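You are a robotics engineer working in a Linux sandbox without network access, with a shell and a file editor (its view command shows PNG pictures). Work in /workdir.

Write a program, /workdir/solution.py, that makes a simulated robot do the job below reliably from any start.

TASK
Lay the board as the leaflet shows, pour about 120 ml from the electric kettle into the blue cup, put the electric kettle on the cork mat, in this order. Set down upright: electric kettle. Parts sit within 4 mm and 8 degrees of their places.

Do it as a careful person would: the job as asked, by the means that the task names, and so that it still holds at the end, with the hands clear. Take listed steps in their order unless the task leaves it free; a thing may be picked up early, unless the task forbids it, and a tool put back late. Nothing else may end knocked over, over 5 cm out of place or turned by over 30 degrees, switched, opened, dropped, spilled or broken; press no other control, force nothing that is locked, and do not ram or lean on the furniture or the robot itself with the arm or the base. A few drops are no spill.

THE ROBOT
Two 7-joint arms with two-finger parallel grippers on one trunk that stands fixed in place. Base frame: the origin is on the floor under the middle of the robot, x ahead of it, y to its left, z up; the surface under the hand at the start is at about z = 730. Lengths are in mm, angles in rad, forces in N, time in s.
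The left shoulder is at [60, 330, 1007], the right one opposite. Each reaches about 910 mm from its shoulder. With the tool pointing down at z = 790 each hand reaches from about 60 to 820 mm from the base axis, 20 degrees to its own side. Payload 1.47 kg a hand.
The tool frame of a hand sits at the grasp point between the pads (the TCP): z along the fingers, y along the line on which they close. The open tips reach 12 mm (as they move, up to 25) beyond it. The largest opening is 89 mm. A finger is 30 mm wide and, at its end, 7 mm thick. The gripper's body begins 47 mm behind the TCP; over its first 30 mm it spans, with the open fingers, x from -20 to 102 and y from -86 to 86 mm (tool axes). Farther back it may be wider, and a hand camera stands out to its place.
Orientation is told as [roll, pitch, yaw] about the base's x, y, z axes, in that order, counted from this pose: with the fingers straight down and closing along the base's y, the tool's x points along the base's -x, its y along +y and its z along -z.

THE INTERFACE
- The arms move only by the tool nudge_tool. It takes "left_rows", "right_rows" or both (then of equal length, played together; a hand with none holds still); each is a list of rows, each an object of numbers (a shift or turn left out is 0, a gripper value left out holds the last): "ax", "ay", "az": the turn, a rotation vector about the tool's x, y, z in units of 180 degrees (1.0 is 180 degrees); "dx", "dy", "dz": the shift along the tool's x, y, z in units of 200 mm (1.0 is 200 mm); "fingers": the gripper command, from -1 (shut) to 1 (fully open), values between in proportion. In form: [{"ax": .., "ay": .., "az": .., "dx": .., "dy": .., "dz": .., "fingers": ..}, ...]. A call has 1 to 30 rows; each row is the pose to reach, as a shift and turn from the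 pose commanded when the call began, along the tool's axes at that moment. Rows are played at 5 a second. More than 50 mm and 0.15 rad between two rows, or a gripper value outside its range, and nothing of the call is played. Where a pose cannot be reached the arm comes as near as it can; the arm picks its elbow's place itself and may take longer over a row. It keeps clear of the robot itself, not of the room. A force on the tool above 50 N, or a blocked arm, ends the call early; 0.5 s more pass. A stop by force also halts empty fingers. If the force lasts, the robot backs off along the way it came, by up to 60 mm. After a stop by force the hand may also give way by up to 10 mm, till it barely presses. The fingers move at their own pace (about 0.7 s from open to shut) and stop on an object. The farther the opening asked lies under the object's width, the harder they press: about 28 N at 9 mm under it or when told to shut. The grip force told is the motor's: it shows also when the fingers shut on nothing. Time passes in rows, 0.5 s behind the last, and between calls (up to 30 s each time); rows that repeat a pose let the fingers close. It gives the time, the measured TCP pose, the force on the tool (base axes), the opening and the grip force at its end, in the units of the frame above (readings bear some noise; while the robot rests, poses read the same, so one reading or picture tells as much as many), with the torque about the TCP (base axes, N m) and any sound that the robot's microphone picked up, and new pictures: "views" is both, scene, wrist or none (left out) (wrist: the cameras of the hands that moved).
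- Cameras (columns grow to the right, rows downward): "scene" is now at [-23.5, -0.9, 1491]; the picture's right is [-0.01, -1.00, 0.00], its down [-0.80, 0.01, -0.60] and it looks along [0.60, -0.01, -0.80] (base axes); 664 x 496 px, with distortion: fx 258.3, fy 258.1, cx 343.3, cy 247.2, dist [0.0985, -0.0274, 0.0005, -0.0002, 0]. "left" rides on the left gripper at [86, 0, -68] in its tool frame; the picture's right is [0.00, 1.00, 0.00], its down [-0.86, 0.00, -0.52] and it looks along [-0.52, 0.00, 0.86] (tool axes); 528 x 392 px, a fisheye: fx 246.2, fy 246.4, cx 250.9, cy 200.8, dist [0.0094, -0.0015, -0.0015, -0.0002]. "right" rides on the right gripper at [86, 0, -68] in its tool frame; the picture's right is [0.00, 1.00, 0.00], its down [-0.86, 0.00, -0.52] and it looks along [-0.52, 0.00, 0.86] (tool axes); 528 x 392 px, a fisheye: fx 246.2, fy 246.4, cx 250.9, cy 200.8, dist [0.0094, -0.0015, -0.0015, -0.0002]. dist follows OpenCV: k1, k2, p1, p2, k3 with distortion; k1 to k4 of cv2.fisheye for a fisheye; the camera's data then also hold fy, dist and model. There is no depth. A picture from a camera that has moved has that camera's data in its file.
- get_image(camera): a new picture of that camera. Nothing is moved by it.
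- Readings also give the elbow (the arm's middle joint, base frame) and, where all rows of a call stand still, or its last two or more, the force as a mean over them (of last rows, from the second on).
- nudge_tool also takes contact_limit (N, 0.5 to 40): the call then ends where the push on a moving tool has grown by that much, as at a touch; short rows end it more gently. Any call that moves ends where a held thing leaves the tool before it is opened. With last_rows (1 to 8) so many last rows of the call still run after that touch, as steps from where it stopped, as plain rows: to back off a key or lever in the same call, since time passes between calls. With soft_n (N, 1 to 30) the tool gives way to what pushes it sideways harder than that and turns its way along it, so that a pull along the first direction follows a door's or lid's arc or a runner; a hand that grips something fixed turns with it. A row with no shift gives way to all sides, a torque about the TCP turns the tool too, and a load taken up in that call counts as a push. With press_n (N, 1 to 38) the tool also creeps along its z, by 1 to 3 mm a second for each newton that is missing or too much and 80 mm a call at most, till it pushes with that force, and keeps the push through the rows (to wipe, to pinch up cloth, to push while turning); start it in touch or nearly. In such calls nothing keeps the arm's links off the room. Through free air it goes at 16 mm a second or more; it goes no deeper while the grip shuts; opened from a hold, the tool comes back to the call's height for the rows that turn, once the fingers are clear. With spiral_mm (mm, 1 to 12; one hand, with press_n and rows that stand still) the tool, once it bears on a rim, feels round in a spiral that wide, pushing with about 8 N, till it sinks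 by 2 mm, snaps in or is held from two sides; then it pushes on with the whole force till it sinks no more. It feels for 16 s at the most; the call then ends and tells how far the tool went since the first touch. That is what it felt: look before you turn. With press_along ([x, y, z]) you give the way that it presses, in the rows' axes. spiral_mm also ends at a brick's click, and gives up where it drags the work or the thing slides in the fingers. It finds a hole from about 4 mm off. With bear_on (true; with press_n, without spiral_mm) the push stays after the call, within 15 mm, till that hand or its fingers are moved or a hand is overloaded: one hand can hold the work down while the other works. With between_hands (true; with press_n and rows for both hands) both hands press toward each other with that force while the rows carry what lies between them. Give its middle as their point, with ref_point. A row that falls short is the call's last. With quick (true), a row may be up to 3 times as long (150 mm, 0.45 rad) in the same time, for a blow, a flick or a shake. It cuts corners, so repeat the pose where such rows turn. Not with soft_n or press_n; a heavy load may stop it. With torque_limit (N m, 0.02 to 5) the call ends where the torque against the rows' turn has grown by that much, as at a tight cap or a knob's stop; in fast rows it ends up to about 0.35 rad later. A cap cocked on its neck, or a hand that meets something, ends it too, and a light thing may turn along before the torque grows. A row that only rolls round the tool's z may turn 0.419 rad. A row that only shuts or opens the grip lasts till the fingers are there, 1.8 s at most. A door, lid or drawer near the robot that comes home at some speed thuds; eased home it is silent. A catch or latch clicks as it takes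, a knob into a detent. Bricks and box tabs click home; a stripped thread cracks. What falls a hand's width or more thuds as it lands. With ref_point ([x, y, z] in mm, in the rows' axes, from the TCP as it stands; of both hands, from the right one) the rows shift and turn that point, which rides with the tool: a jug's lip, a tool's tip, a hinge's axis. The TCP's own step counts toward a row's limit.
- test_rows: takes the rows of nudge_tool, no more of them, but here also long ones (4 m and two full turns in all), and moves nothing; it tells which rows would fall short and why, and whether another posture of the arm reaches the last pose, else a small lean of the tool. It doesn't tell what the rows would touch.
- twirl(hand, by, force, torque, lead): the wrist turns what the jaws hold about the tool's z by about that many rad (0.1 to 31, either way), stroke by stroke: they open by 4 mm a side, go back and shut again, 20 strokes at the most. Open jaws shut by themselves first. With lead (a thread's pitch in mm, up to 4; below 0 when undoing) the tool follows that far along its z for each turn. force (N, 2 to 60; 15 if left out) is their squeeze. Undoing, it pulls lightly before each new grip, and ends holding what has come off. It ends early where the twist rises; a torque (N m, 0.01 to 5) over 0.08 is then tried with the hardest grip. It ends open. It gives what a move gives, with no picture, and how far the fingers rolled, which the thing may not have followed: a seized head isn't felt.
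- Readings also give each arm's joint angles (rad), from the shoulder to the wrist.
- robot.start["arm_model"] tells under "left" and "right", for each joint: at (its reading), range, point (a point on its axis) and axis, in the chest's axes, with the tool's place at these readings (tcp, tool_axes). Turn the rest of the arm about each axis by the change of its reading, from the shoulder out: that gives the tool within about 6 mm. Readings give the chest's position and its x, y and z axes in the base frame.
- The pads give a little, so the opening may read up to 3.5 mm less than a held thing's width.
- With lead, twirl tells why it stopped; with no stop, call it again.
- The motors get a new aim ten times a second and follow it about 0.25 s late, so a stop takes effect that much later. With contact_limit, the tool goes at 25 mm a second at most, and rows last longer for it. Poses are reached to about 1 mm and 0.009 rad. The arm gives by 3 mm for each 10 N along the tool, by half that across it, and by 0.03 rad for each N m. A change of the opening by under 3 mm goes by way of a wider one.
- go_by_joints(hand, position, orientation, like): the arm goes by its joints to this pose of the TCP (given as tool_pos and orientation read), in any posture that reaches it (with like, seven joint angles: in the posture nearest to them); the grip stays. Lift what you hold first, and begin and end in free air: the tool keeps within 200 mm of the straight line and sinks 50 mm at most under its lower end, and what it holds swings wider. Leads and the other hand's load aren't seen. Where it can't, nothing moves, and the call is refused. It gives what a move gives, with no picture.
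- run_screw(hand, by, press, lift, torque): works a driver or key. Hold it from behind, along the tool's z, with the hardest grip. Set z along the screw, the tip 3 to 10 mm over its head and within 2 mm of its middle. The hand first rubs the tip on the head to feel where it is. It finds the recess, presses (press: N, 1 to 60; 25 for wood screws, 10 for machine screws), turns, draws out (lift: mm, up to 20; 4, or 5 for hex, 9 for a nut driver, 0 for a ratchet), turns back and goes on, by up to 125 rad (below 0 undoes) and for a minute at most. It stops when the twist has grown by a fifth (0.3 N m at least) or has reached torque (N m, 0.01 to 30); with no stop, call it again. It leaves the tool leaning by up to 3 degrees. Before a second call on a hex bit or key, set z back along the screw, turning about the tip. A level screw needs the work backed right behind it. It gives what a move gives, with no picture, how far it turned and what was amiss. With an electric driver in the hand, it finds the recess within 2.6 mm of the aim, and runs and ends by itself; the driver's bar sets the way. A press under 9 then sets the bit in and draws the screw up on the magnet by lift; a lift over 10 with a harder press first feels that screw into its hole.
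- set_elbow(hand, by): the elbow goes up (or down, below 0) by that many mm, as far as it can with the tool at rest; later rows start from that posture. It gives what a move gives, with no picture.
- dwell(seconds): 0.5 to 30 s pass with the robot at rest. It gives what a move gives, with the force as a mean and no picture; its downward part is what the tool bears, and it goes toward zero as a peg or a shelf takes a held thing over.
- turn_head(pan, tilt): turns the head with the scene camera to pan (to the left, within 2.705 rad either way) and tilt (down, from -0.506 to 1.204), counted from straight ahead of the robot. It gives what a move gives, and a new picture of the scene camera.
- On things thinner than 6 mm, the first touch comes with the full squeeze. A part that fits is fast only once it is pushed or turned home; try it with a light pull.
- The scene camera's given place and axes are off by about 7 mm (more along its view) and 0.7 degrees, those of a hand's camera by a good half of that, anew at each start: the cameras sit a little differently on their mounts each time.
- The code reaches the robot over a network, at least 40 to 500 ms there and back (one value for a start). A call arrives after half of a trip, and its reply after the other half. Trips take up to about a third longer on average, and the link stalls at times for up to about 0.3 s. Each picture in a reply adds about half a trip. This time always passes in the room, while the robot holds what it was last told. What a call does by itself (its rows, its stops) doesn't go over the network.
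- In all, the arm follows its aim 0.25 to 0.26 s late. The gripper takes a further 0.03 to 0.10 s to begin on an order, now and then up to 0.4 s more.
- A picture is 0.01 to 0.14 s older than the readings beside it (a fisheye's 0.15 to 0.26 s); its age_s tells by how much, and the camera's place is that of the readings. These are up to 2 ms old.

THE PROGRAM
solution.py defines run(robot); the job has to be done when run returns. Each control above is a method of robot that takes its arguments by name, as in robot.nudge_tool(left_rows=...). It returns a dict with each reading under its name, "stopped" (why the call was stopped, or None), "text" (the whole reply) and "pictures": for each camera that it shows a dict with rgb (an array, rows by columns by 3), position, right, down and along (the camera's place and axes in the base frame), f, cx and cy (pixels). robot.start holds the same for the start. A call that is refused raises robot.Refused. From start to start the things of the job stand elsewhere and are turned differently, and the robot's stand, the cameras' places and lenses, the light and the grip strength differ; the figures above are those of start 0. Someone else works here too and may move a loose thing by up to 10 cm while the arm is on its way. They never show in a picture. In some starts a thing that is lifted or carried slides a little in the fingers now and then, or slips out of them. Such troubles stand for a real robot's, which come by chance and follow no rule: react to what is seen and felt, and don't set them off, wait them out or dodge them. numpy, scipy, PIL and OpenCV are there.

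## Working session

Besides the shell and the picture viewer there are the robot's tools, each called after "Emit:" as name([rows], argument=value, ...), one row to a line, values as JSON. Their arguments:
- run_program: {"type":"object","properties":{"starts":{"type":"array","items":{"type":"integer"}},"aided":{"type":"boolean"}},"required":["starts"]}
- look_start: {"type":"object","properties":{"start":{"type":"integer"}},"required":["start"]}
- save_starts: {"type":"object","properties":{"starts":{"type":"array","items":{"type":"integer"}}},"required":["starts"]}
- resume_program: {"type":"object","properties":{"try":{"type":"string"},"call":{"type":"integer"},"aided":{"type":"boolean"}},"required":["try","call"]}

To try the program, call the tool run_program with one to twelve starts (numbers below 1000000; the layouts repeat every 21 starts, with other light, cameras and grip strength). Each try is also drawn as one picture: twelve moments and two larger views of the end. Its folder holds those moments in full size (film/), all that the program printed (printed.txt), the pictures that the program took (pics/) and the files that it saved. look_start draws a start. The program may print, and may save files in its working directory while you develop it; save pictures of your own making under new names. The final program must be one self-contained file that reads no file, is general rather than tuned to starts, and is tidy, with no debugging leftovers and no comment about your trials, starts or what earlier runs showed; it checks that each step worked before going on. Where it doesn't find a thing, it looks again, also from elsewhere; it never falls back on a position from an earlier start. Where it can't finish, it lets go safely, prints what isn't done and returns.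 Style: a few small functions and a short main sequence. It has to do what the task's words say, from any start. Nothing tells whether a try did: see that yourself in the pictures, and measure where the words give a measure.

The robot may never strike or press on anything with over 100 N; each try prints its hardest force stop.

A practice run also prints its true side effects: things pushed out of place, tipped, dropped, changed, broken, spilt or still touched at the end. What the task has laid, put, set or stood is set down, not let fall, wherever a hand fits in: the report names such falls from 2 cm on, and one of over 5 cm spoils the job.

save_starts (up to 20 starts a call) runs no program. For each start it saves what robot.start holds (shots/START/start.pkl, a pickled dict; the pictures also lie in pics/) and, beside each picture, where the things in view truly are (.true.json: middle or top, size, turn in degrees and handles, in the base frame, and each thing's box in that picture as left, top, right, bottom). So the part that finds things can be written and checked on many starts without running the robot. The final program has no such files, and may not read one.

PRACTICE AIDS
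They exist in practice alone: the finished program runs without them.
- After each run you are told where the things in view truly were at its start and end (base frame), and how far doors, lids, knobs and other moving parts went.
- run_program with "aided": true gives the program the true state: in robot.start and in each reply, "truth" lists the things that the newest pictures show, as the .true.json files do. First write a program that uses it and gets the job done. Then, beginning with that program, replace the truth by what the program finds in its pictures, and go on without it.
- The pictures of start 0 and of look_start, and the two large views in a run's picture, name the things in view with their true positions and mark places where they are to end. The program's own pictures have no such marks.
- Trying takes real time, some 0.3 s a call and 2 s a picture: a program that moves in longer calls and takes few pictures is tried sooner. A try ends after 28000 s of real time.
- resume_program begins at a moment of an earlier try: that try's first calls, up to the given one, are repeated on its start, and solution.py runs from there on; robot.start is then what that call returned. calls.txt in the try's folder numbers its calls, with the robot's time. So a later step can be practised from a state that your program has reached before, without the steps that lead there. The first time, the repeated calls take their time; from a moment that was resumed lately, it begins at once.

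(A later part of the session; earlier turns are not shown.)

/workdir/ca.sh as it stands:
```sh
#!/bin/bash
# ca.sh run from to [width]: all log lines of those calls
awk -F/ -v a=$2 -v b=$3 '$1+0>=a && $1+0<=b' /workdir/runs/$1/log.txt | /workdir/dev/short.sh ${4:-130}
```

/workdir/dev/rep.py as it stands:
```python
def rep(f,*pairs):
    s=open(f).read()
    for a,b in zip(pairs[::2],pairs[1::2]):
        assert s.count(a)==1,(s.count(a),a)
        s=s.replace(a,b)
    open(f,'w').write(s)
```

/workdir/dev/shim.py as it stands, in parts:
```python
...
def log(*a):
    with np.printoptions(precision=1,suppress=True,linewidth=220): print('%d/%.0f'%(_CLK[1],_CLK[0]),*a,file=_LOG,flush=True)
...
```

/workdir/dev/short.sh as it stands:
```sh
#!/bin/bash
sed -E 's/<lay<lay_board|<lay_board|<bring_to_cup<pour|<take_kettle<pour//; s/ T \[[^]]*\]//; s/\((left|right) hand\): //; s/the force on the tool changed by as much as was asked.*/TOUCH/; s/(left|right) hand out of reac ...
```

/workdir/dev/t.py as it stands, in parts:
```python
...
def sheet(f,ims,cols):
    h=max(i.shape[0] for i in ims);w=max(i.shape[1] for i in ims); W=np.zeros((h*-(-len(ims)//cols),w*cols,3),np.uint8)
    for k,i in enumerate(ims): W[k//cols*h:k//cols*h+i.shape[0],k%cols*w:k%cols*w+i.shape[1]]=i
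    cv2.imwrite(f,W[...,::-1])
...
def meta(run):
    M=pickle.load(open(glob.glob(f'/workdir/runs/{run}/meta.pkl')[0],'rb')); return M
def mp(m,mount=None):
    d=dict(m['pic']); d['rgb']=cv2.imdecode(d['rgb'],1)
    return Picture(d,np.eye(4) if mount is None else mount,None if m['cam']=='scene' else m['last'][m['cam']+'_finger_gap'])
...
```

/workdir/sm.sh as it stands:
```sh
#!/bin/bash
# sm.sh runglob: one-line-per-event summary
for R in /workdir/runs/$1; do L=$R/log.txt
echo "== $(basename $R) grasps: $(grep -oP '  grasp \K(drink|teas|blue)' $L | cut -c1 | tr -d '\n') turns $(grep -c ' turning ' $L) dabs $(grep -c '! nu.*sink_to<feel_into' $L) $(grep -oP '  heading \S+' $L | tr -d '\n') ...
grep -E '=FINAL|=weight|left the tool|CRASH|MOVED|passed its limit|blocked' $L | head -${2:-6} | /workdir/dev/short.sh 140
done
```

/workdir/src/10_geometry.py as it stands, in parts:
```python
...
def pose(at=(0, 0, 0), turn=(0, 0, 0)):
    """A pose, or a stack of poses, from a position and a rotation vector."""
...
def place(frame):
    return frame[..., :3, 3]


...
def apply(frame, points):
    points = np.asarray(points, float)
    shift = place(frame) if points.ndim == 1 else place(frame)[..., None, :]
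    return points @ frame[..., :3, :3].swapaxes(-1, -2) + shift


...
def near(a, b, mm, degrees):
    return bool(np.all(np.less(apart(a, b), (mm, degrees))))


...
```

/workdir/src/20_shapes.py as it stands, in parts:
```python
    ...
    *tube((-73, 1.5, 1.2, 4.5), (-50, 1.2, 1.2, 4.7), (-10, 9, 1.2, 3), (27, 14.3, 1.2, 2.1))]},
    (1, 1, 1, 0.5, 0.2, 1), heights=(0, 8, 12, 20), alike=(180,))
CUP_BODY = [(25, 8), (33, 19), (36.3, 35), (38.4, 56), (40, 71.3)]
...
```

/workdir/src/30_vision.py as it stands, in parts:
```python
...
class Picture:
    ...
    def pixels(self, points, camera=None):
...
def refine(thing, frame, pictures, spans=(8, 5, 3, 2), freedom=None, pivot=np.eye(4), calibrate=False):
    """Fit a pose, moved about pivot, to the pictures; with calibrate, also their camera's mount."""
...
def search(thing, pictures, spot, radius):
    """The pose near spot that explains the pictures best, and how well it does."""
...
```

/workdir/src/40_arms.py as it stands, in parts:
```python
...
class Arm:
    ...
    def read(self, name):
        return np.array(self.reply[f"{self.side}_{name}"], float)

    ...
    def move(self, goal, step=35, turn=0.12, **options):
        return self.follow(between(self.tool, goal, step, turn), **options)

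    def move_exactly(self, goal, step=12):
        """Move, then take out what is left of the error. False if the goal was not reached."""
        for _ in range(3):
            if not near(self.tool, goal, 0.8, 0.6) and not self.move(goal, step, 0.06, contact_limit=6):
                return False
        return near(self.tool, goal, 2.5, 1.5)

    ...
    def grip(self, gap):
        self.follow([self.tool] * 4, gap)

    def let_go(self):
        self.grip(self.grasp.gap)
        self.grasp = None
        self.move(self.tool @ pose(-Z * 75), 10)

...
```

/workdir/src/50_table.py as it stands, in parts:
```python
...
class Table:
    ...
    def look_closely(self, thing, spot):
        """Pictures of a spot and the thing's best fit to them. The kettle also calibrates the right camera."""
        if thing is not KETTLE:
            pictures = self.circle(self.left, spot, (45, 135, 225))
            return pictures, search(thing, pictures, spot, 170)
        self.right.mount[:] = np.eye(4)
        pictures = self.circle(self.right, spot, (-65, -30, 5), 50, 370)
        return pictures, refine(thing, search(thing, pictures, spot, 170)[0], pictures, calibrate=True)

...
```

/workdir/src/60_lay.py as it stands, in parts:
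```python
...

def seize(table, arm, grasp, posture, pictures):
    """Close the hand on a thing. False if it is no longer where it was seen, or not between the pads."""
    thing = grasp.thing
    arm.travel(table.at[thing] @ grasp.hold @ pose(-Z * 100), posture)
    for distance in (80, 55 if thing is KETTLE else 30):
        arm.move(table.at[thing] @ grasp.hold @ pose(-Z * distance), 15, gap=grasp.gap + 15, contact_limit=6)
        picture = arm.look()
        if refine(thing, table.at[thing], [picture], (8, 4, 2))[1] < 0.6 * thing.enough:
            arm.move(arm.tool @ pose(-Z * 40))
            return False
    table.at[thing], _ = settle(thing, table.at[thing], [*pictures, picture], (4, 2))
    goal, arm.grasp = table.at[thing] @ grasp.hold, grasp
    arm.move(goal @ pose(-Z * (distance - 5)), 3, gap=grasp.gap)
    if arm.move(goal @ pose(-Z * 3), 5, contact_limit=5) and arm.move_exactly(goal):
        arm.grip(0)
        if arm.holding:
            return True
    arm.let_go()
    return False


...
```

Emit:
run_program(starts=[95,96,97,98,99,100,101,102,103,104,105,106], aided=true)

```text
start 95: the program ran to its end; ended at 572 s after 288 calls; force stops 0; side effects: none; picture: runs/026_start95/film.png
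truly, at the start (base frame, mm): serving board middle [380.0, -33.0, 750.0], turned -101.0 degrees; drink stick middle [356.0, 256.0, 790.0], turned -97.0 degrees; long teaspoon middle [395.0, 165.0, 757.0], turned -7.0 degrees; blue cup middle [492.0, 328.0, 774.0], turned 137.0 degrees; electric kettle middle [628.0, -527.0, 831.0], turned -89.0 degrees; cork mat middle [359.0, -389.0, 734.0], turned 135.0 degrees; crockery board middle [406.0, 249.0, 748.0], turned -97.0 degrees; serving leaflet middle [745.0, 202.0, 863.0], turned -84.0 degrees; cup middle [614.0, -167.0, 767.0], turned -86.0 degrees
truly, at the end (base frame, mm): serving board middle [381.0, -32.0, 750.0], turned -102.0 degrees; drink stick middle [450.0, -10.0, 794.0], turned -102.0 degrees; long teaspoon middle [366.0, -101.0, 749.0], turned -12.0 degrees; blue cup middle [362.0, -9.0, 778.0], turned -102.0 degrees; electric kettle middle [384.0, -414.0, 839.0], turned -43.0 degrees; cork mat middle [358.0, -388.0, 734.0], turned 135.0 degrees; kettle switch middle [425.0, -453.0, 937.0], turned to 0.0 degrees (shut 0.0, open 14.0); kettle lid middle [358.0, -390.0, 932.0], turned to -0.0 degrees (shut 0.0, open 82.0)
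truly, parts that move: kettle lid turns from 0 (shut) to 82 (open) degrees: -0 at the start, -0 to -0 on the way, -0 at the end; kettle switch turns from 0 (shut) to 14 (open) degrees: -0 at the start, -0 to -0 on the way, 0 at the end

start 96: the program ran to its end; ended at 521 s after 313 calls; force stops 0; side effects: none; picture: runs/026_start96/film.png
truly, at the start (base frame, mm): serving board middle [448.0, 51.0, 750.0], turned -176.0 degrees; drink stick middle [319.0, 335.0, 790.0], turned -86.0 degrees; long teaspoon middle [374.0, 253.0, 757.0], turned 4.0 degrees; blue cup middle [421.0, 421.0, 774.0], turned 79.0 degrees; electric kettle middle [697.0, -329.0, 831.0], turned 73.0 degrees; cork mat middle [420.0, -311.0, 734.0], turned -79.0 degrees; crockery board middle [369.0, 338.0, 748.0], turned -86.0 degrees
truly, at the end (base frame, mm): serving board middle [448.0, 51.0, 750.0], turned -176.0 degrees; drink stick middle [487.0, -8.0, 794.0], turned -176.0 degrees; long teaspoon middle [380.0, 45.0, 749.0], turned -87.0 degrees; blue cup middle [467.0, 78.0, 778.0], turned -175.0 degrees; electric kettle middle [448.0, -336.0, 839.0], turned -44.0 degrees; cork mat middle [420.0, -311.0, 734.0], turned -79.0 degrees; kettle switch middle [489.0, -375.0, 937.0], turned to 0.0 degrees (shut 0.0, open 14.0); kettle lid middle [423.0, -311.0, 932.0], turned to -0.0 degrees (shut 0.0, open 82.0); crockery board middle [369.0, 338.0, 748.0], turned -86.0 degrees
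truly, parts that move: kettle lid turns from 0 (shut) to 82 (open) degrees: -0 at the start, -0 to -0 on the way, -0 at the end; kettle switch turns from 0 (shut) to 14 (open) degrees: -0 at the start, -0 to -0 on the way, 0 at the end

start 97: the program ran to its end; ended at 524 s after 291 calls; force stops 0; side effects: none; picture: runs/026_start97/film.png
truly, at the start (base frame, mm): serving board middle [367.0, 74.0, 750.0], turned 146.0 degrees; drink stick middle [330.0, 371.0, 790.0], turned -94.0 degrees; long teaspoon middle [374.0, 283.0, 757.0], turned -4.0 degrees; blue cup middle [483.0, 438.0, 774.0], turned -22.0 degrees; electric kettle middle [746.0, -236.0, 831.0], turned -96.0 degrees; cork mat middle [424.0, -289.0, 734.0], turned -11.0 degrees; crockery board middle [380.0, 368.0, 748.0], turned -94.0 degrees
truly, at the end (base frame, mm): serving board middle [367.0, 74.0, 750.0], turned 146.0 degrees; drink stick middle [362.0, 3.0, 794.0], turned 146.0 degrees; long teaspoon middle [309.0, 113.0, 749.0], turned -125.0 degrees; blue cup middle [397.0, 83.0, 778.0], turned 146.0 degrees; electric kettle middle [451.0, -316.0, 839.0], turned -42.0 degrees; cork mat middle [424.0, -288.0, 734.0], turned -11.0 degrees; kettle switch middle [493.0, -354.0, 937.0], turned to 0.0 degrees (shut 0.0, open 14.0); kettle lid middle [425.0, -293.0, 932.0], turned to -0.0 degrees (shut 0.0, open 82.0); crockery board middle [380.0, 368.0, 748.0], turned -94.0 degrees
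truly, parts that move: kettle lid turns from 0 (shut) to 82 (open) degrees: -0 at the start, -0 to -0 on the way, -0 at the end; kettle switch turns from 0 (shut) to 14 (open) degrees: 0 at the start, 0 to 0 on the way, 0 at the end

start 98: the program ran to its end; ended at 566 s after 316 calls; force stops 0; side effects: none; picture: runs/026_start98/film.png
truly, at the start (base frame, mm): serving board middle [435.0, -82.0, 750.0], turned 69.0 degrees; drink stick middle [405.0, 222.0, 790.0], turned -90.0 degrees; long teaspoon middle [455.0, 137.0, 757.0], turned 0.0 degrees; blue cup middle [534.0, 287.0, 774.0], turned -59.0 degrees; electric kettle middle [796.0, -433.0, 831.0], turned -39.0 degrees; cork mat middle [470.0, -364.0, 734.0], turned -164.0 degrees; crockery board middle [455.0, 222.0, 748.0], turned -90.0 degrees
truly, at the end (base frame, mm): serving board middle [436.0, -82.0, 750.0], turned 69.0 degrees; drink stick middle [366.0, -93.0, 794.0], turned 69.0 degrees; long teaspoon middle [461.0, -18.0, 749.0], turned 159.0 degrees; blue cup middle [452.0, -111.0, 778.0], turned 69.0 degrees; electric kettle middle [498.0, -387.0, 839.0], turned -45.0 degrees; cork mat middle [470.0, -363.0, 734.0], turned -164.0 degrees; kettle lid middle [473.0, -362.0, 932.0], turned to -0.0 degrees (shut 0.0, open 82.0); kettle switch middle [538.0, -427.0, 937.0], turned to 0.0 degrees (shut 0.0, open 14.0)
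truly, parts that move: kettle lid turns from 0 (shut) to 82 (open) degrees: -0 at the start, -0 to -0 on the way, -0 at the end; kettle switch turns from 0 (shut) to 14 (open) degrees: -0 at the start, -0 to -0 on the way, 0 at the end

start 99: the program ran to its end; ended at 584 s after 343 calls; force stops 0; side effects: none; picture: runs/026_start99/film.png
truly, at the start (base frame, mm): serving board middle [350.0, 26.0, 750.0], turned -24.0 degrees; drink stick middle [268.0, 299.0, 790.0], turned -86.0 degrees; long teaspoon middle [325.0, 219.0, 757.0], turned 4.0 degrees; blue cup middle [459.0, 376.0, 764.0], turned -13.0 degrees; electric kettle middle [727.0, -433.0, 831.0], turned -88.0 degrees; cork mat middle [409.0, -296.0, 734.0], turned -18.0 degrees; crockery board middle [318.0, 303.0, 748.0], turned -86.0 degrees; cup middle [614.0, -117.0, 767.0], turned -86.0 degrees; saucer middle [613.0, -100.0, 741.0], turned -90.0 degrees; silver sachet middle [587.0, 48.0, 733.0]
truly, at the end (base frame, mm): serving board middle [350.0, 26.0, 750.0], turned -24.0 degrees; drink stick middle [343.0, 97.0, 794.0], turned -24.0 degrees; long teaspoon middle [414.0, -3.0, 749.0], turned 66.0 degrees; blue cup middle [322.0, 11.0, 778.0], turned -23.0 degrees; electric kettle middle [438.0, -323.0, 839.0], turned -45.0 degrees; cork mat middle [409.0, -296.0, 734.0], turned -18.0 degrees; kettle switch middle [478.0, -363.0, 937.0], turned to 0.0 degrees (shut 0.0, open 14.0); kettle lid middle [413.0, -298.0, 932.0], turned to -0.0 degrees (shut 0.0, open 82.0)
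truly, parts that move: kettle lid turns from 0 (shut) to 82 (open) degrees: -0 at the start, -0 to -0 on the way, -0 at the end; kettle switch turns from 0 (shut) to 14 (open) degrees: -0 at the start, -0 to -0 on the way, 0 at the end

start 100: the program ran to its end; ended at 596 s after 317 calls; force stops 0; side effects: none; picture: runs/026_start100/film.png
truly, at the start (base frame, mm): serving board middle [395.0, 59.0, 750.0], turned -23.0 degrees; drink stick middle [287.0, 322.0, 790.0], turned -94.0 degrees; long teaspoon middle [331.0, 234.0, 757.0], turned -4.0 degrees; blue cup middle [383.0, 413.0, 774.0], turned -33.0 degrees; electric kettle middle [761.0, -254.0, 831.0], turned 76.0 degrees; cork mat middle [478.0, -235.0, 734.0], turned 91.0 degrees; crockery board middle [336.0, 319.0, 748.0], turned -94.0 degrees; cup middle [614.0, -17.0, 767.0], turned -86.0 degrees
truly, at the end (base frame, mm): serving board middle [395.0, 59.0, 750.0], turned -23.0 degrees; drink stick middle [387.0, 130.0, 794.0], turned -23.0 degrees; long teaspoon middle [460.0, 31.0, 749.0], turned 67.0 degrees; blue cup middle [368.0, 43.0, 778.0], turned -23.0 degrees; electric kettle middle [506.0, -259.0, 839.0], turned -46.0 degrees; cork mat middle [478.0, -235.0, 734.0], turned 91.0 degrees; kettle switch middle [545.0, -299.0, 937.0], turned to 0.0 degrees (shut 0.0, open 14.0); kettle lid middle [481.0, -233.0, 932.0], turned to -0.0 degrees (shut 0.0, open 82.0); crockery board middle [336.0, 319.0, 748.0], turned -94.0 degrees
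truly, parts that move: kettle switch turns from 0 (shut) to 14 (open) degrees: -0 at the start, -0 to -0 on the way, 0 at the end; kettle lid turns from 0 (shut) to 82 (open) degrees: -0 at the start, -0 to -0 on the way, -0 at the end

start 101: the program ran to its end; ended at 496 s after 307 calls; force stops 0; side effects: none; picture: runs/026_start101/film.png
truly, at the start (base frame, mm): serving board middle [399.0, -24.0, 750.0], turned 30.0 degrees; drink stick middle [368.0, 290.0, 790.0], turned -86.0 degrees; long teaspoon middle [424.0, 209.0, 757.0], turned 4.0 degrees; blue cup middle [427.0, 422.0, 773.0], turned -35.0 degrees; electric kettle middle [793.0, -455.0, 831.0], turned 13.0 degrees; cork mat middle [510.0, -318.0, 734.0], turned 23.0 degrees; crockery board middle [418.0, 294.0, 748.0], turned -86.0 degrees
truly, at the end (base frame, mm): serving board middle [400.0, -25.0, 750.0], turned 30.0 degrees; drink stick middle [339.0, 11.0, 794.0], turned 31.0 degrees; long teaspoon middle [461.0, 9.0, 749.0], turned 121.0 degrees; blue cup middle [396.0, -58.0, 778.0], turned 30.0 degrees; electric kettle middle [538.0, -340.0, 839.0], turned -47.0 degrees; cork mat middle [510.0, -318.0, 734.0], turned 23.0 degrees; kettle lid middle [514.0, -315.0, 932.0], turned to -0.0 degrees (shut 0.0, open 82.0); kettle switch middle [577.0, -382.0, 937.0], turned to 0.0 degrees (shut 0.0, open 14.0)
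truly, parts that move: kettle lid turns from 0 (shut) to 82 (open) degrees: -0 at the start, -0 to -0 on the way, -0 at the end; kettle switch turns from 0 (shut) to 14 (open) degrees: -0 at the start, -0 to -0 on the way, 0 at the end

start 102: the program ran to its end; ended at 570 s after 336 calls; force stops 0; side effects: none; picture: runs/026_start102/film.png
truly, at the start (base frame, mm): serving board middle [416.0, 68.0, 750.0], turned -170.0 degrees; drink stick middle [382.0, 381.0, 790.0], turned -115.0 degrees; long teaspoon middle [390.0, 282.0, 757.0], turned -25.0 degrees; blue cup middle [544.0, 348.0, 772.0], turned -156.0 degrees; electric kettle middle [807.0, -301.0, 831.0], turned 42.0 degrees; cork mat middle [497.0, -259.0, 734.0], turned 101.0 degrees
truly, at the end (base frame, mm): serving board middle [416.0, 69.0, 750.0], turned -169.0 degrees; drink stick middle [462.0, 16.0, 794.0], turned -169.0 degrees; long teaspoon middle [349.0, 55.0, 749.0], turned -79.0 degrees; blue cup middle [429.0, 99.0, 778.0], turned -169.0 degrees; electric kettle middle [526.0, -281.0, 839.0], turned -47.0 degrees; cork mat middle [497.0, -259.0, 734.0], turned 101.0 degrees; kettle switch middle [565.0, -322.0, 937.0], turned to 0.0 degrees (shut 0.0, open 14.0); kettle lid middle [503.0, -256.0, 932.0], turned to -0.0 degrees (shut 0.0, open 82.0); crockery board middle [427.0, 359.0, 748.0], turned -115.0 degrees
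truly, parts that move: kettle switch turns from 0 (shut) to 14 (open) degrees: -0 at the start, -0 to -0 on the way, 0 at the end; kettle lid turns from 0 (shut) to 82 (open) degrees: -0 at the start, -0 to -0 on the way, -0 at the end

start 103: the program ran to its end; ended at 662 s after 359 calls; force stops 0; side effects: none; picture: runs/026_start103/film.png
truly, at the start (base frame, mm): serving board middle [365.0, -17.0, 750.0], turned -72.0 degrees; drink stick middle [281.0, 303.0, 790.0], turned -99.0 degrees; long teaspoon middle [317.0, 211.0, 757.0], turned -9.0 degrees; blue cup middle [508.0, 331.0, 758.0], turned 73.0 degrees; electric kettle middle [713.0, -418.0, 831.0], turned 108.0 degrees; cork mat middle [393.0, -299.0, 734.0], turned -175.0 degrees; crockery board middle [330.0, 295.0, 748.0], turned -99.0 degrees; cup middle [614.0, -117.0, 767.0], turned -86.0 degrees
truly, at the end (base frame, mm): serving board middle [365.0, -16.0, 750.0], turned -71.0 degrees; drink stick middle [412.0, 37.0, 794.0], turned -71.0 degrees; long teaspoon middle [388.0, -81.0, 749.0], turned 19.0 degrees; blue cup middle [335.0, -5.0, 778.0], turned -72.0 degrees; electric kettle middle [419.0, -324.0, 839.0], turned -46.0 degrees; cork mat middle [393.0, -299.0, 734.0], turned -175.0 degrees; kettle switch middle [459.0, -365.0, 937.0], turned to 0.0 degrees (shut 0.0, open 14.0); kettle lid middle [395.0, -298.0, 932.0], turned to -0.0 degrees (shut 0.0, open 82.0)
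truly, parts that move: kettle switch turns from 0 (shut) to 14 (open) degrees: -0 at the start, -0 to -0 on the way, 0 at the end; kettle lid turns from 0 (shut) to 82 (open) degrees: -0 at the start, -0 to -0 on the way, -0 at the end

start 104: the program ran to its end; ended at 535 s after 269 calls; force stops 0; side effects: none; picture: runs/026_start104/film.png
truly, at the start (base frame, mm): serving board middle [475.0, 102.0, 750.0], turned 16.0 degrees; drink stick middle [469.0, 383.0, 790.0], turned -82.0 degrees; long teaspoon middle [531.0, 306.0, 757.0], turned 8.0 degrees; blue cup middle [519.0, 476.0, 774.0], turned 7.0 degrees; electric kettle middle [714.0, -260.0, 831.0], turned 70.0 degrees; cork mat middle [446.0, -206.0, 734.0], turned 18.0 degrees; crockery board middle [518.0, 390.0, 748.0], turned -82.0 degrees
truly, at the end (base frame, mm): serving board middle [475.0, 102.0, 750.0], turned 16.0 degrees; drink stick middle [424.0, 152.0, 794.0], turned 16.0 degrees; long teaspoon middle [540.0, 160.0, 747.0], turned 40.0 degrees; blue cup middle [519.0, 476.0, 774.0], turned 7.0 degrees; electric kettle middle [714.0, -260.0, 831.0], turned 70.0 degrees; cork mat middle [446.0, -206.0, 734.0], turned 18.0 degrees
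truly, parts that move: kettle switch turns from 0 (shut) to 14 (open) degrees: -0 at the start, -0 to -0 on the way, -0 at the end; kettle lid turns from 0 (shut) to 82 (open) degrees: -0 at the start, -0 to -0 on the way, -0 at the end
Stopped, as there is no room to grasp the teaspoon. Not done: lay the board, pour the water, put the kettle on the mat, check the result.

start 105: the program ran to its end; ended at 522 s after 310 calls; force stops 0; side effects: none; picture: runs/026_start105/film.png
truly, at the start (base frame, mm): serving board middle [466.0, -33.0, 750.0], turned 116.0 degrees; drink stick middle [402.0, 264.0, 790.0], turned -101.0 degrees; long teaspoon middle [434.0, 171.0, 757.0], turned -11.0 degrees; blue cup middle [560.0, 329.0, 774.0], turned 48.0 degrees; electric kettle middle [730.0, -495.0, 831.0], turned -6.0 degrees; cork mat middle [467.0, -287.0, 734.0], turned 84.0 degrees; crockery board middle [451.0, 254.0, 748.0], turned -101.0 degrees; kettle lid middle [695.0, -491.0, 924.0], turned to -0.0 degrees (shut 0.0, open 82.0); cup middle [714.0, -167.0, 767.0], turned -86.0 degrees
truly, at the end (base frame, mm): serving board middle [466.0, -33.0, 750.0], turned 117.0 degrees; drink stick middle [426.0, -92.0, 794.0], turned 116.0 degrees; long teaspoon middle [436.0, 30.0, 749.0], turned -155.0 degrees; blue cup middle [498.0, -40.0, 778.0], turned 116.0 degrees; electric kettle middle [498.0, -312.0, 839.0], turned -43.0 degrees; cork mat middle [467.0, -286.0, 734.0], turned 84.0 degrees; kettle lid middle [472.0, -288.0, 932.0], turned to -0.0 degrees (shut 0.0, open 82.0); kettle switch middle [539.0, -351.0, 937.0], turned to 0.0 degrees (shut 0.0, open 14.0)
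truly, parts that move: kettle lid turns from 0 (shut) to 82 (open) degrees: -0 at the start, -0 to -0 on the way, -0 at the end; kettle switch turns from 0 (shut) to 14 (open) degrees: -0 at the start, -0 to -0 on the way, 0 at the end

start 106: the program ran to its end; ended at 513 s after 296 calls; force stops 0; side effects: none; picture: runs/026_start106/film.png
truly, at the start (base frame, mm): serving board middle [448.0, 48.0, 750.0], turned -88.0 degrees; drink stick middle [343.0, 316.0, 790.0], turned -90.0 degrees; long teaspoon middle [394.0, 231.0, 757.0], turned 0.0 degrees; blue cup middle [547.0, 304.0, 766.0], turned -91.0 degrees; electric kettle middle [672.0, -479.0, 831.0], turned -119.0 degrees; cork mat middle [379.0, -207.0, 734.0], turned 73.0 degrees
truly, at the end (base frame, mm): serving board middle [448.0, 48.0, 750.0], turned -88.0 degrees; drink stick middle [508.0, 86.0, 794.0], turned -87.0 degrees; long teaspoon middle [450.0, -23.0, 749.0], turned 3.0 degrees; blue cup middle [423.0, 68.0, 778.0], turned -88.0 degrees; electric kettle middle [403.0, -235.0, 839.0], turned -44.0 degrees; cork mat middle [379.0, -207.0, 734.0], turned 73.0 degrees; kettle switch middle [444.0, -274.0, 937.0], turned to 0.0 degrees (shut 0.0, open 14.0); kettle lid middle [378.0, -211.0, 932.0], turned to -0.0 degrees (shut 0.0, open 82.0)
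truly, parts that move: kettle switch turns from 0 (shut) to 14 (open) degrees: -0 at the start, -0 to -0 on the way, 0 at the end; kettle lid turns from 0 (shut) to 82 (open) degrees: -0 at the start, -0 to -0 on the way, -0 at the end
```

```bash
cd /workdir; ./sm.sh '026_*' | head -70; grep -E 'seated\? tea|grasp tea|search tea|settle tea|inhand tea|left the tool|TOUCH' runs/026_start104/log.txt | dev/short.sh 150 | head -70
```

```text
== 026_start100 grasps: dtb turns 2 dabs 0   heading -40 =water [119, 120, 120] 
317/596 =FINAL [0. -0.3 0.5 0. 0.] [-0.6 0.6 0.3 0. 0.] [-1.2 0.8 0. 0. 0.] kettle [2.6 2.3 7.5] 0
== 026_start101 grasps: dtb turns 1 dabs 1   heading -20 =water [118, 117, 116] 
307/496 =FINAL [-0.3 0.2 0.5 -1. 0.] [-0.4 1. 0.3 -1. 0.] [-0.8 1.3 0. 0. 0.] kettle [3.1 4.7 7.5] 0
== 026_start102 grasps: dtb turns 2 dabs 0   heading -30 =water [115, 115, 115] 
336/570 =FINAL [0.2 -1.2 0.5 0. 0.] [-1.7 0.6 0.3 0. 0.] [1.9 -1.6 0. 0. 0.] kettle [4.1 4.7 7.5] 0
== 026_start103 grasps: dtbb turns 2 dabs 0   heading -10 =water [117, 116, 116] 
359/662 =FINAL [0.2 0.3 0.5 0. 0.] [-0.2 -1.2 0.3 0. 0.] [-0.1 -0.2 0. 1. 0.] kettle [0.6 1.3 7.5] 0
== 026_start104 grasps: dtttttttt turns 0 dabs 0   Stopped, as there is no room to grasp the teaspoon. Not done: lay the board, pour the water, put the kettle on the mat, check the result.
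85/180 ! nu l [540.4 156.4 816.6] F [-0.1 -0.3 0.1] g 0.0 23.0 carry<set_in_place row 19 the held thing left the tool; the commanded pose is
269/535 =FINAL [0.3 -0. 0.5 0. 0.] [2.3 -38.7 2.3 66. -10.] [-56.3 -403.5 4. 9. 0.] kettle [255.5 -88.3 -0.5] 0
== 026_start105 grasps: dtb turns 1 dabs 0   heading -60 =water [118, 118, 118] 
310/522 =FINAL [0.6 -0.3 0.5 1. 0.] [-1.8 -0.6 0.3 2. 0.] [-0.6 0.5 0. 1. 0.] kettle [4.3 -1.1 7.5] 0
== 026_start106 grasps: dtb turns 0 dabs 0   heading -50 =water [128, 126, 126] 
296/513 =FINAL [0.7 -0.9 0.5 -1. 0.] [0.4 1. 0.3 -1. 0.] [-0.7 -0.9 0. 0. 0.] kettle [-2.3 -2.6 7.5] 0
== 026_start95 grasps: dtb turns 0 dabs 1   heading -20 =water [114, 107, 106] 
288/572 =FINAL [-1.1 -0.7 0.5 0. 0.] [0.4 0.5 0.3 0. 0.] [-1.3 1.8 0. 0. 0.] kettle [-0.7 -1.1 7.5] 0
== 026_start96 grasps: dtb turns 1 dabs 0   heading -20 =water [119, 120, 121] 
313/521 =FINAL [0.2 -0.4 0.5 0. 0.] [-1.8 1.1 0.3 1. 0.] [-0.8 -0.7 0. -1. 0.] kettle [1.7 0.4 7.5] 0
== 026_start97 grasps: dtb turns 0 dabs 1   heading -50 =water [123, 123, 124] 
291/524 =FINAL [-0.7 0. 0.5 0. 0.] [-0. 0.1 0.3 1. 0.] [0.6 0.5 0. 0. 0.] kettle [-0.1 -3.6 7.5] 0
== 026_start98 grasps: dtbb turns 1 dabs 1   heading -40 =water [122, 122, 115] 
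316/566 =FINAL [-0.4 0.5 0.5 0. 0.] [0.1 1.4 0.3 -0. 0.] [0.2 1.4 0. 0. 0.] kettle [2.2 1.8 7.5] 0
== 026_start99 grasps: dtbb turns 0 dabs 0   heading -10 =water [127, 126, 124] 
343/584 =FINAL [0.2 -0.1 0.5 0. 0.] [-0.1 0.5 0.3 0. 0.] [-0.4 0.3 0. -1. 0.] kettle [3.2 -1.2 7.5] 0
62/134 seated? teaspoon [-10.9 5.3 1.1] [12.1 9.7] q0.07
70/152 search teaspoon pic 20 q 0.81 [-0.3 0. 0.3 0.4 0.] look_closely<find
70/152 grasp teaspoon 12 0.0833501257066642 0.0 [-0. 0. -1.]
77/163 settle teaspoon pic 22 q 0.82 [-0.3 -0.1 0.3 0.4 0.] seize
85/180 ! nu l [540.4 156.4 816.6] F [-0.1 -0.3 0.1] g 0.0 23.0 carry<set_in_place row 19 the held thing left the tool; the commanded pose is now the
98/208 seated? teaspoon [-4.5 0.8 -0.1] [4.6 6.1] q0.05
106/225 search teaspoon pic 29 q 0.84 [0.8 0.3 -0.2 0.5 -0.] look_closely<find
106/225 grasp teaspoon 12 0.1285083926232739 5.5 [-0. 0. -1.]
113/236 settle teaspoon pic 31 q 0.81 [0.2 -0.1 0.2 0.4 -0.4] seize
129/266 search teaspoon pic 34 q 0.81 [0. -0.4 -0.4 0.2 -1.] look_closely<find
129/266 grasp teaspoon 12 0.014449652490811005 3.843899486211429 [-0. 0. -1.]
136/277 settle teaspoon pic 36 q 0.80 [-0.1 -0.5 -0.3 0.2 -0.9] seize
150/305 search teaspoon pic 39 q 0.81 [0.2 -0.5 -0.7 0.1 -0.5] look_closely<find
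150/305 grasp teaspoon 12 0.016613188071385357 3.0 [-0. 0. -1.]
157/316 settle teaspoon pic 41 q 0.79 [-0.3 -0.7 -0.5 0. -0.7] seize
170/343 search teaspoon pic 44 q 0.80 [-0.1 -0.6 -0.7 0.1 -0.7] look_closely<find
170/343 grasp teaspoon 12 0.015316742245872922 3.0 [-0. 0. -1.]
177/354 settle teaspoon pic 46 q 0.78 [-0.3 -0.7 -0.6 0.1 -0.7] seize
190/381 search teaspoon pic 49 q 0.77 [0.1 -0.5 -0.4 -0.2 -1.3] look_closely<find
190/381 grasp teaspoon 12 0.020590128932454488 3.0 [-0. 0. -1.]
197/392 settle teaspoon pic 51 q 0.76 [-0.1 -0.6 -0. -0.2 -0.9] seize
210/418 search teaspoon pic 54 q 0.78 [-0. -0.5 -1.5 -0.3 -1.9] look_closely<find
210/418 grasp teaspoon 12 0.020267282138756133 3.0 [-0. 0. -1.]
217/429 settle teaspoon pic 56 q 0.77 [-0.4 -0.7 -1.3 -0.3 -1.9] seize
230/456 search teaspoon pic 59 q 0.79 [0.1 -0.4 -0.3 -0.4 -0.7] look_closely<find
230/456 grasp teaspoon 12 0.023003998114450485 3.0 [-0. 0. -1.]
237/468 settle teaspoon pic 61 q 0.77 [-0. -0.5 0.3 -0.3 -0.2] seize
250/494 search teaspoon pic 64 q 0.45 [-14.7 -14.7 2. -4.1 10.3] look_closely<find
258/511 search teaspoon pic 67 q 0.43 [141.9 268.8 0.5 62.8 17.1] look_closely<find
266/526 search teaspoon pic 70 q 0.51 [174.7 150.2 -1.7 -115.4 -10.] look_closely<find
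```

```bash
cd /workdir && ./ca.sh 026_start104 106 146 150 | grep -v circle | head -50; ./ca.sh 026_start104 237 244 150 | head -20; cat dev/t.py | head -60
```

```text
106/225 search teaspoon pic 29 q 0.84 [0.8 0.3 -0.2 0.5 -0.] look_closely<find
106/225 grasp teaspoon 12 0.1285083926232739 5.5 [-0. 0. -1.]
107/228 . nu l [562.7 165.3 950.] F [0.8 -0.6 -0.1] g 88.7 0.1 travel<seize
108/230 . go l [575.4 175. 950.2] F [-0.1 0.4 0.3] g 88.7 0.1 travel<seize
109/231 . nu l [573.5 174.6 868.] F [1.1 0.1 0.] g 88.7 0.0 travel<seize
110/233 . nu l [571. 174.7 848.3] F [-1.4 -0.5 -0.2] g 32.6 0.2 seize
111/233 refine teaspoon pic 30 q 0.74 [-1.6 -0.7 -0.8 -0.4 1.1] seize
112/236 . nu l [561.6 172.5 800.4] F [-0.5 0.5 -0.3] g 32.6 0.0 seize
113/236 refine teaspoon pic 31 q 0.76 [-1.1 -0.8 -0.5 0.2 -0.1] seize
113/236 settle teaspoon pic 31 q 0.81 [0.2 -0.1 0.2 0.4 -0.4] seize
114/239 . nu l [558.2 170.1 793.9] F [0.1 -0.1 1.] g 17.7 0.0 seize
115/241 . nu l [555.9 169.6 774.4] F [-0.4 0.2 0.3] g 17.7 0.1 seize
116/242 . nu l [555.5 169.8 773.] F [1.8 -0.3 3.2] g 17.7 0.0 move_exactly<seize
117/243 . nu l [555.3 169.4 772.9] F [3.2 1. 6.8] g 17.7 0.1 move_exactly<seize
118/244 . nu l [555.6 169.5 772.8] F [3.2 3.8 9.5] g 17.7 0.8 move_exactly<seize
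119/246 . nu l [555.6 169.4 772.8] F [3.4 3.5 9.7] g 17.7 0.4 grip<let_go<seize
120/248 . nu l [565.7 172.2 838.6] F [0.7 0.3 -0.3] g 17.7 0.1 let_go<seize
129/266 search teaspoon pic 34 q 0.81 [0. -0.4 -0.4 0.2 -1.] look_closely<find
129/266 grasp teaspoon 12 0.014449652490811005 3.843899486211429 [-0. 0. -1.]
130/270 . nu l [556.6 176.7 949.7] F [-0.1 0.7 -0.4] g 88.4 0.1 travel<seize
131/271 . go l [566.6 170.2 950.4] F [0.5 0.5 -0.6] g 88.4 0.0 travel<seize
132/272 . nu l [566.9 169.5 867.3] F [0.2 -0.6 0.6] g 88.4 0.0 travel<seize
133/274 . nu l [562.5 167.9 846.9] F [0.3 -0.2 0.4] g 33.2 0.1 seize
134/274 refine teaspoon pic 35 q 0.87 [-0.8 -0.4 -0.3 -0. 0.8] seize
135/277 . nu l [553. 166.2 796.8] F [0.4 0.1 0.2] g 33.2 0.1 seize
136/277 refine teaspoon pic 36 q 0.79 [-0.8 -1. -0.5 0.3 0.3] seize
136/277 settle teaspoon pic 36 q 0.80 [-0.1 -0.5 -0.3 0.2 -0.9] seize
137/280 . nu l [552.1 166.4 794.2] F [0.2 -0.8 0.3] g 18.5 0.1 seize
138/281 . nu l [549.8 164.9 774.4] F [1.1 0.5 3.3] g 18.5 0.3 seize
139/283 ! nu l [549.5 165. 774.4] F [0.4 0.4 1.7] g 18.5 0.1 move_exactly<seize row 1 TOUCH
140/284 . nu l [549.5 165. 774.4] F [-0.3 -0.5 -0.8] g 18.5 0.0 grip<let_go<seize
141/287 . nu l [563.1 169.9 848.4] F [0.9 0.1 0.3] g 18.5 0.0 let_go<seize
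237/468 refine teaspoon pic 61 q 0.73 [-0.9 -1.3 -0.5 -0.3 0.3] seize
237/468 settle teaspoon pic 61 q 0.77 [-0. -0.5 0.3 -0.3 -0.2] seize
238/470 . nu l [550.7 169.2 795.1] F [-0.5 1. -0.4] g 18.3 0.0 seize
239/472 ! nu l [546.5 166.5 776.] F [0.4 -0.2 1.1] g 18.3 0.2 seize row 5 TOUCH
240/474 . nu l [546.5 166.5 776.] F [0.7 -0.6 0.5] g 18.3 0.0 grip<let_go<seize
241/476 . nu l [557.5 176.5 850.3] F [-0.2 0.4 -0.8] g 18.3 0.0 let_go<seize
242/478 . nu l [558. 177.5 948.2] F [-0.2 -0.7 -1.9] g 18.3 0.0 travel<circle<look_closely<find<lay
243/482 . go l [511.8 132.1 950.] F [0.2 0.1 0.] g 18.3 0.1 travel<circle<look_closely<find
244/483 . nu l [509.7 131.3 893.8] F [0.5 -1. 0.5] g 18.3 0.1 travel<circle<look_closely<find<lay
import glob,pickle,json,time,sys,os
for f in sorted(glob.glob('/workdir/src/*.py')): exec(compile(open(f).read(),f,'exec'))
np.set_printoptions(precision=2,suppress=True,linewidth=200)
NAMES={'serving board':BOARD,'crockery board':TRAY,'cork mat':MAT,'drink stick':STICK,'long teaspoon':SPOON,'blue cup':CUP,'electric kettle':KETTLE}
def topic(r,c=None,mount=None,gap=89):
    c=c or list(r['pictures'])[0]; m=np.eye(4) if mount is None else mount
    if c=='scene': return Picture(r['pictures'][c],m)
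    return Picture(r['pictures'][c],m,gap)
def lp(f,mount=None,gap=89): return topic(pickle.load(open(f,'rb')),None,mount,gap)
def middle(th): return {KETTLE:[36.5,0,101.5],CUP:[15,0,36],STICK:[0,0,52.5],SPOON:[0,0,7.3],BOARD:[0,0,20],MAT:[0,0,4],TRAY:[0,0,18]}[th]
def err(th,T,t):
    y=wrapped(bearing(T[:3,0])-t['yaw'])
    if th in (STICK,TRAY): y=wrapped(2*y)/2
    if th is MAT: y=0
    return np.r_[apply(T,middle(th))-t['centre'],y,np.degrees(np.arccos(min(1,T[2,2])))-t['tilt']]
def draw(p,items,sc=2,crop=None,im=None):
    im=cv2.resize(np.uint8(255*(p.rgb/255)**.7) if im is None else im,None,fx=sc,fy=sc,interpolation=cv2.INTER_CUBIC)
    im[cv2.resize(p.clear,im.shape[1::-1])<.5,2]=120; allp=[]
    for th,T in items:
        for pcs in th.pieces.values():
            u=p.pixels(apply(T,outline(pcs,apply(inv(T),place(p.camera)))[0])); allp.append(u)
            for x,y in np.int32(np.round((u+.5)*sc-.5)):
                if 0<=x<im.shape[1] and 0<=y<im.shape[0]: im[y,x]=(0,255,0)
    if crop:
        u=np.vstack(allp); c=(u.min(0)+u.max(0))/2*sc; im=cv2.getRectSubPix(im,(crop,crop),(int(c[0])+.5,int(c[1])+.5))
    return im
def sheet(f,ims,cols):
    h=max(i.shape[0] for i in ims);w=max(i.shape[1] for i in ims); W=np.zeros((h*-(-len(ims)//cols),w*cols,3),np.uint8)
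    for k,i in enumerate(ims): W[k//cols*h:k//cols*h+i.shape[0],k%cols*w:k%cols*w+i.shape[1]]=i
    cv2.imwrite(f,W[...,::-1])
def gray(m): return np.uint8(np.dstack([m]*3)*255)
def meta(run):
    M=pickle.load(open(glob.glob(f'/workdir/runs/{run}/meta.pkl')[0],'rb')); return M
def mp(m,mount=None):
    d=dict(m['pic']); d['rgb']=cv2.imdecode(d['rgb'],1)
    return Picture(d,np.eye(4) if mount is None else mount,None if m['cam']=='scene' else m['last'][m['cam']+'_finger_gap'])
def mtool(m,h): r=m['last']; return pose(r[h+'_tool_pos'],Rotation.from_euler('xyz',r[h+'_orientation']).as_rotvec())@DOWN
```

```bash
cd /workdir && cat > /tmp/v.py <<'EOF'
exec(open('dev/t.py').read())
M=meta('026_start104')
ims=[]
for i in (27,28,29,31,36,41,62,63,64):
    p=mp(M[i]); t=M[i]['truth']['long teaspoon']; print(i,t['centre'],t['yaw'],t['tilt'])
    u=p.pixels(np.array([t['centre']],float))[0]
    im=np.uint8(255*(np.float32(cv2.imdecode(M[i]['pic']['rgb'],1))/255)**.7)
    im=cv2.getRectSubPix(im,(260,220),(float(u[0]),float(u[1])))
    ims.append(cv2.resize(im,None,fx=1.6,fy=1.6,interpolation=cv2.INTER_CUBIC))
sheet('/tmp/a.png',ims,3)
EOF
python3 /tmp/v.py
```

```text
27 [540.0, 160.0, 747.0] 40.0 12
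28 [540.0, 160.0, 747.0] 40.0 12
29 [540.0, 160.0, 747.0] 40.0 12
31 [540.0, 160.0, 747.0] 40.0 12
36 [540.0, 160.0, 747.0] 40.0 12
41 [540.0, 160.0, 747.0] 40.0 11
62 [540.0, 160.0, 747.0] 40.0 10
63 [540.0, 160.0, 747.0] 40.0 10
64 [540.0, 160.0, 747.0] 40.0 10
```

View /tmp/a.png

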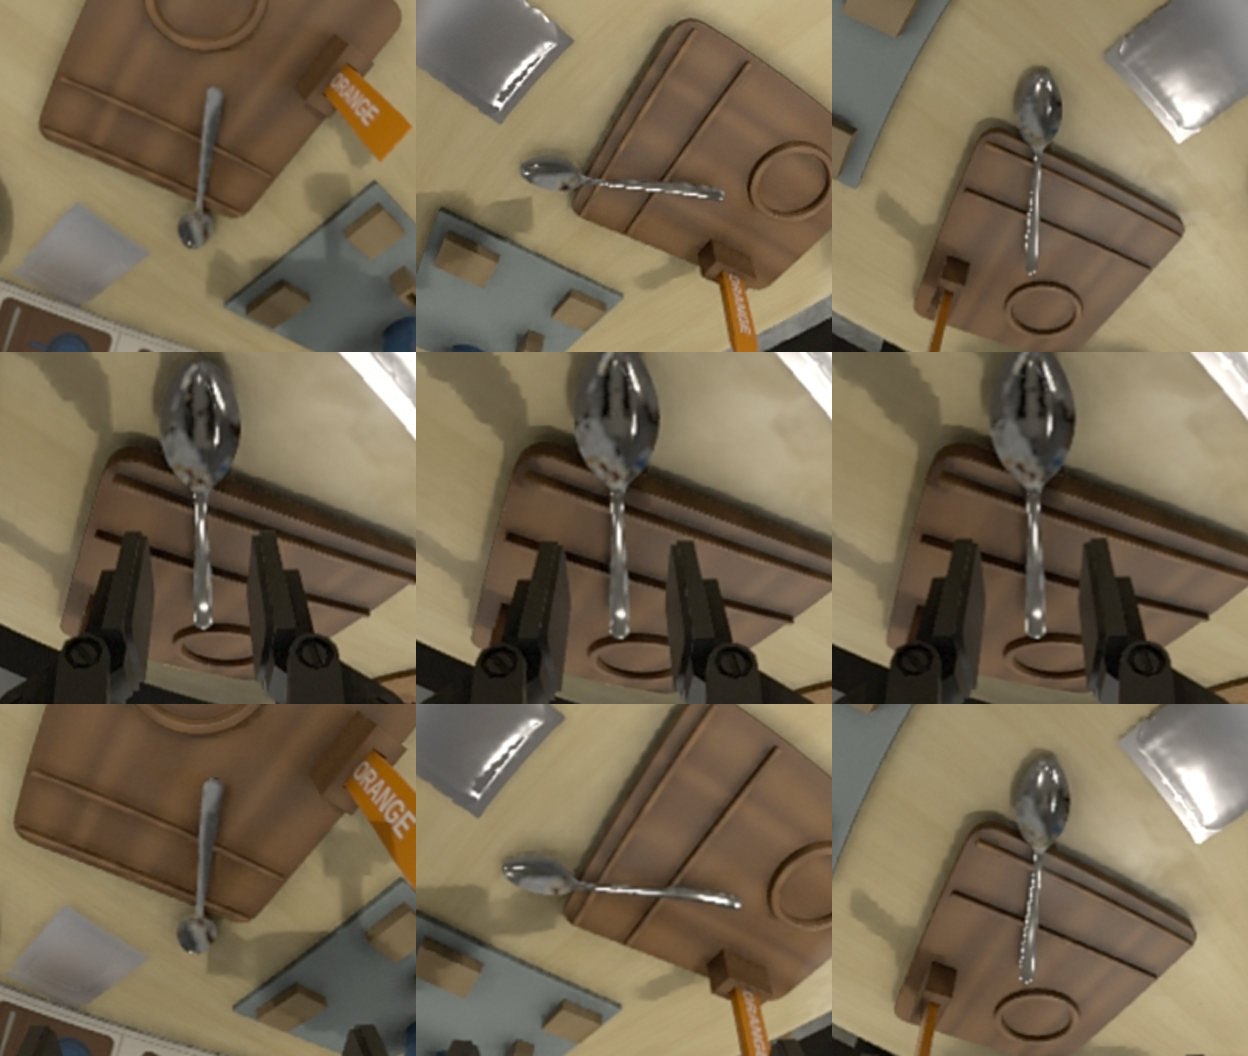

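```bash
cd /workdir && python3 - <<'EOF'
import re,glob,numpy as np,collections
D=collections.defaultdict(list)
for f in sorted(glob.glob('runs/02[0-6]_*/log.txt')):
    for l in open(f):
        m=re.search(r'search (.*) pic (\d+) q (\S+) \[(.*)\] (look_closely<)?find',l)
        if m:
            e=np.array(m[4].split(),float); good=np.linalg.norm(e[:3])<8 and abs(e[3])<15
            D[m[1],good].append((float(m[3]),f.split('/')[1],int(m[2])))
for k,v in sorted(D.items()):
    v.sort(reverse=not k[1]); print(k,len(v),v[:7])
EOF
```

```text
('blue cup', np.True_) 76 [(0.66, '026_start105', 31), (0.67, '020_start28', 30), (0.67, '026_start96', 30), (0.68, '020_start39', 30), (0.69, '024_start77', 30), (0.71, '021_start54', 30), (0.71, '024_start69', 30)]
('drink stick', np.True_) 69 [(0.68, '020_start36', 10), (0.68, '026_start105', 11), (0.69, '020_start40', 10), (0.7, '023_start57', 10), (0.7, '024_start65', 10), (0.7, '025_start93', 10), (0.7, '026_start103', 10)]
('kettle', np.False_) 22 [(0.82, '020_start27', 50), (0.77, '020_start27', 40), (0.7, '020_start27', 45), (0.62, '020_start36', 59), (0.61, '025_start94', 41), (0.58, '025_start87', 45), (0.55, '023_start34', 40)]
('kettle', np.True_) 114 [(0.49, '021_start58', 40), (0.5, '025_start87', 40), (0.51, '025_start63', 66), (0.55, '024_start77', 50), (0.55, '024_start77', 55), (0.55, '026_start95', 40), (0.56, '020_start23', 40)]
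('teaspoon', np.False_) 4 [(0.51, '026_start104', 70), (0.45, '026_start104', 64), (0.44, '024_start69', 100), (0.43, '026_start104', 67)]
('teaspoon', np.True_) 90 [(0.7, '024_start69', 90), (0.71, '024_start69', 70), (0.72, '021_start46', 23), (0.72, '024_start69', 80), (0.73, '024_start69', 50), (0.74, '020_start39', 20), (0.74, '024_start69', 113)]
```

```bash
cd /workdir && cat > /tmp/e.py <<'EOF'
exec(open('dev/rep.py').read())
rep('src/20_shapes.py','heights=(0, 8, 12, 20), alike=(180,))','heights=(0, 8, 12, 20), alike=(180,), enough=0.58)')
rep('src/60_lay.py','''def seize(table, arm, grasp, posture, pictures):
''','''def close_on(arm, grasp, goal):
    """Go the last of the way, or as far as the fingertips have room, and shut the hand."""
    arm.grasp = grasp
    if not (arm.move(goal @ pose(-Z * 3), 5, contact_limit=5) and arm.move_exactly(goal)):
        arm.move(arm.tool @ pose(-Z * 1.2))
        arm.grasp = replace(grasp, hold=grasp.hold @ pose(Z * apply(inv(goal), place(arm.tool))))
    if near(arm.tool, goal, 6, 3):
        arm.grip(0)
    return arm.holding


def seize(table, arm, grasp, posture, pictures):
''','''    goal, arm.grasp = table.at[thing] @ grasp.hold, grasp
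    arm.move(goal @ pose(-Z * (distance - 5)), 3, gap=grasp.gap)
    if arm.move(goal @ pose(-Z * 3), 5, contact_limit=5) and arm.move_exactly(goal):
        arm.grip(0)
        if arm.holding:
            return True
    arm.let_go()
    return False
''','''    goal = table.at[thing] @ grasp.hold
    arm.move(goal @ pose(-Z * (distance - 5)), 3, gap=grasp.gap)
    if close_on(arm, grasp, goal):
        return True
    arm.let_go()
    grasp.dislike += 4
    return False
''')
rep('src/50_table.py','''            return pictures, search(thing, pictures, spot, 170)
''','''            return pictures, search_well(thing, pictures, spot)
''','refine(thing, search(thing, pictures, spot, 170)[0], pictures, calibrate=True)','refine(thing, search(thing, pictures, spot, 170)[0], pictures, calibrate=True)')
s=open('src/30_vision.py').read()
s+='''def search_well(thing, pictures, spot):
    """The best of up to three searches; a good fit ends them."""
    fits = [search(thing, pictures, spot, 170)]
    while fits[-1][1] < 0.65 and len(fits) < 3:
        fits.append(search(thing, pictures, spot, 170 / (1 + len(fits))))
    return max(fits, key=lambda fit: fit[1])


'''
open('src/30_vision.py','w').write(s)
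EOF
python3 /tmp/e.py; grep -n "holding" src/40_arms.py | head
```

```text
116:    def holding(self):
```

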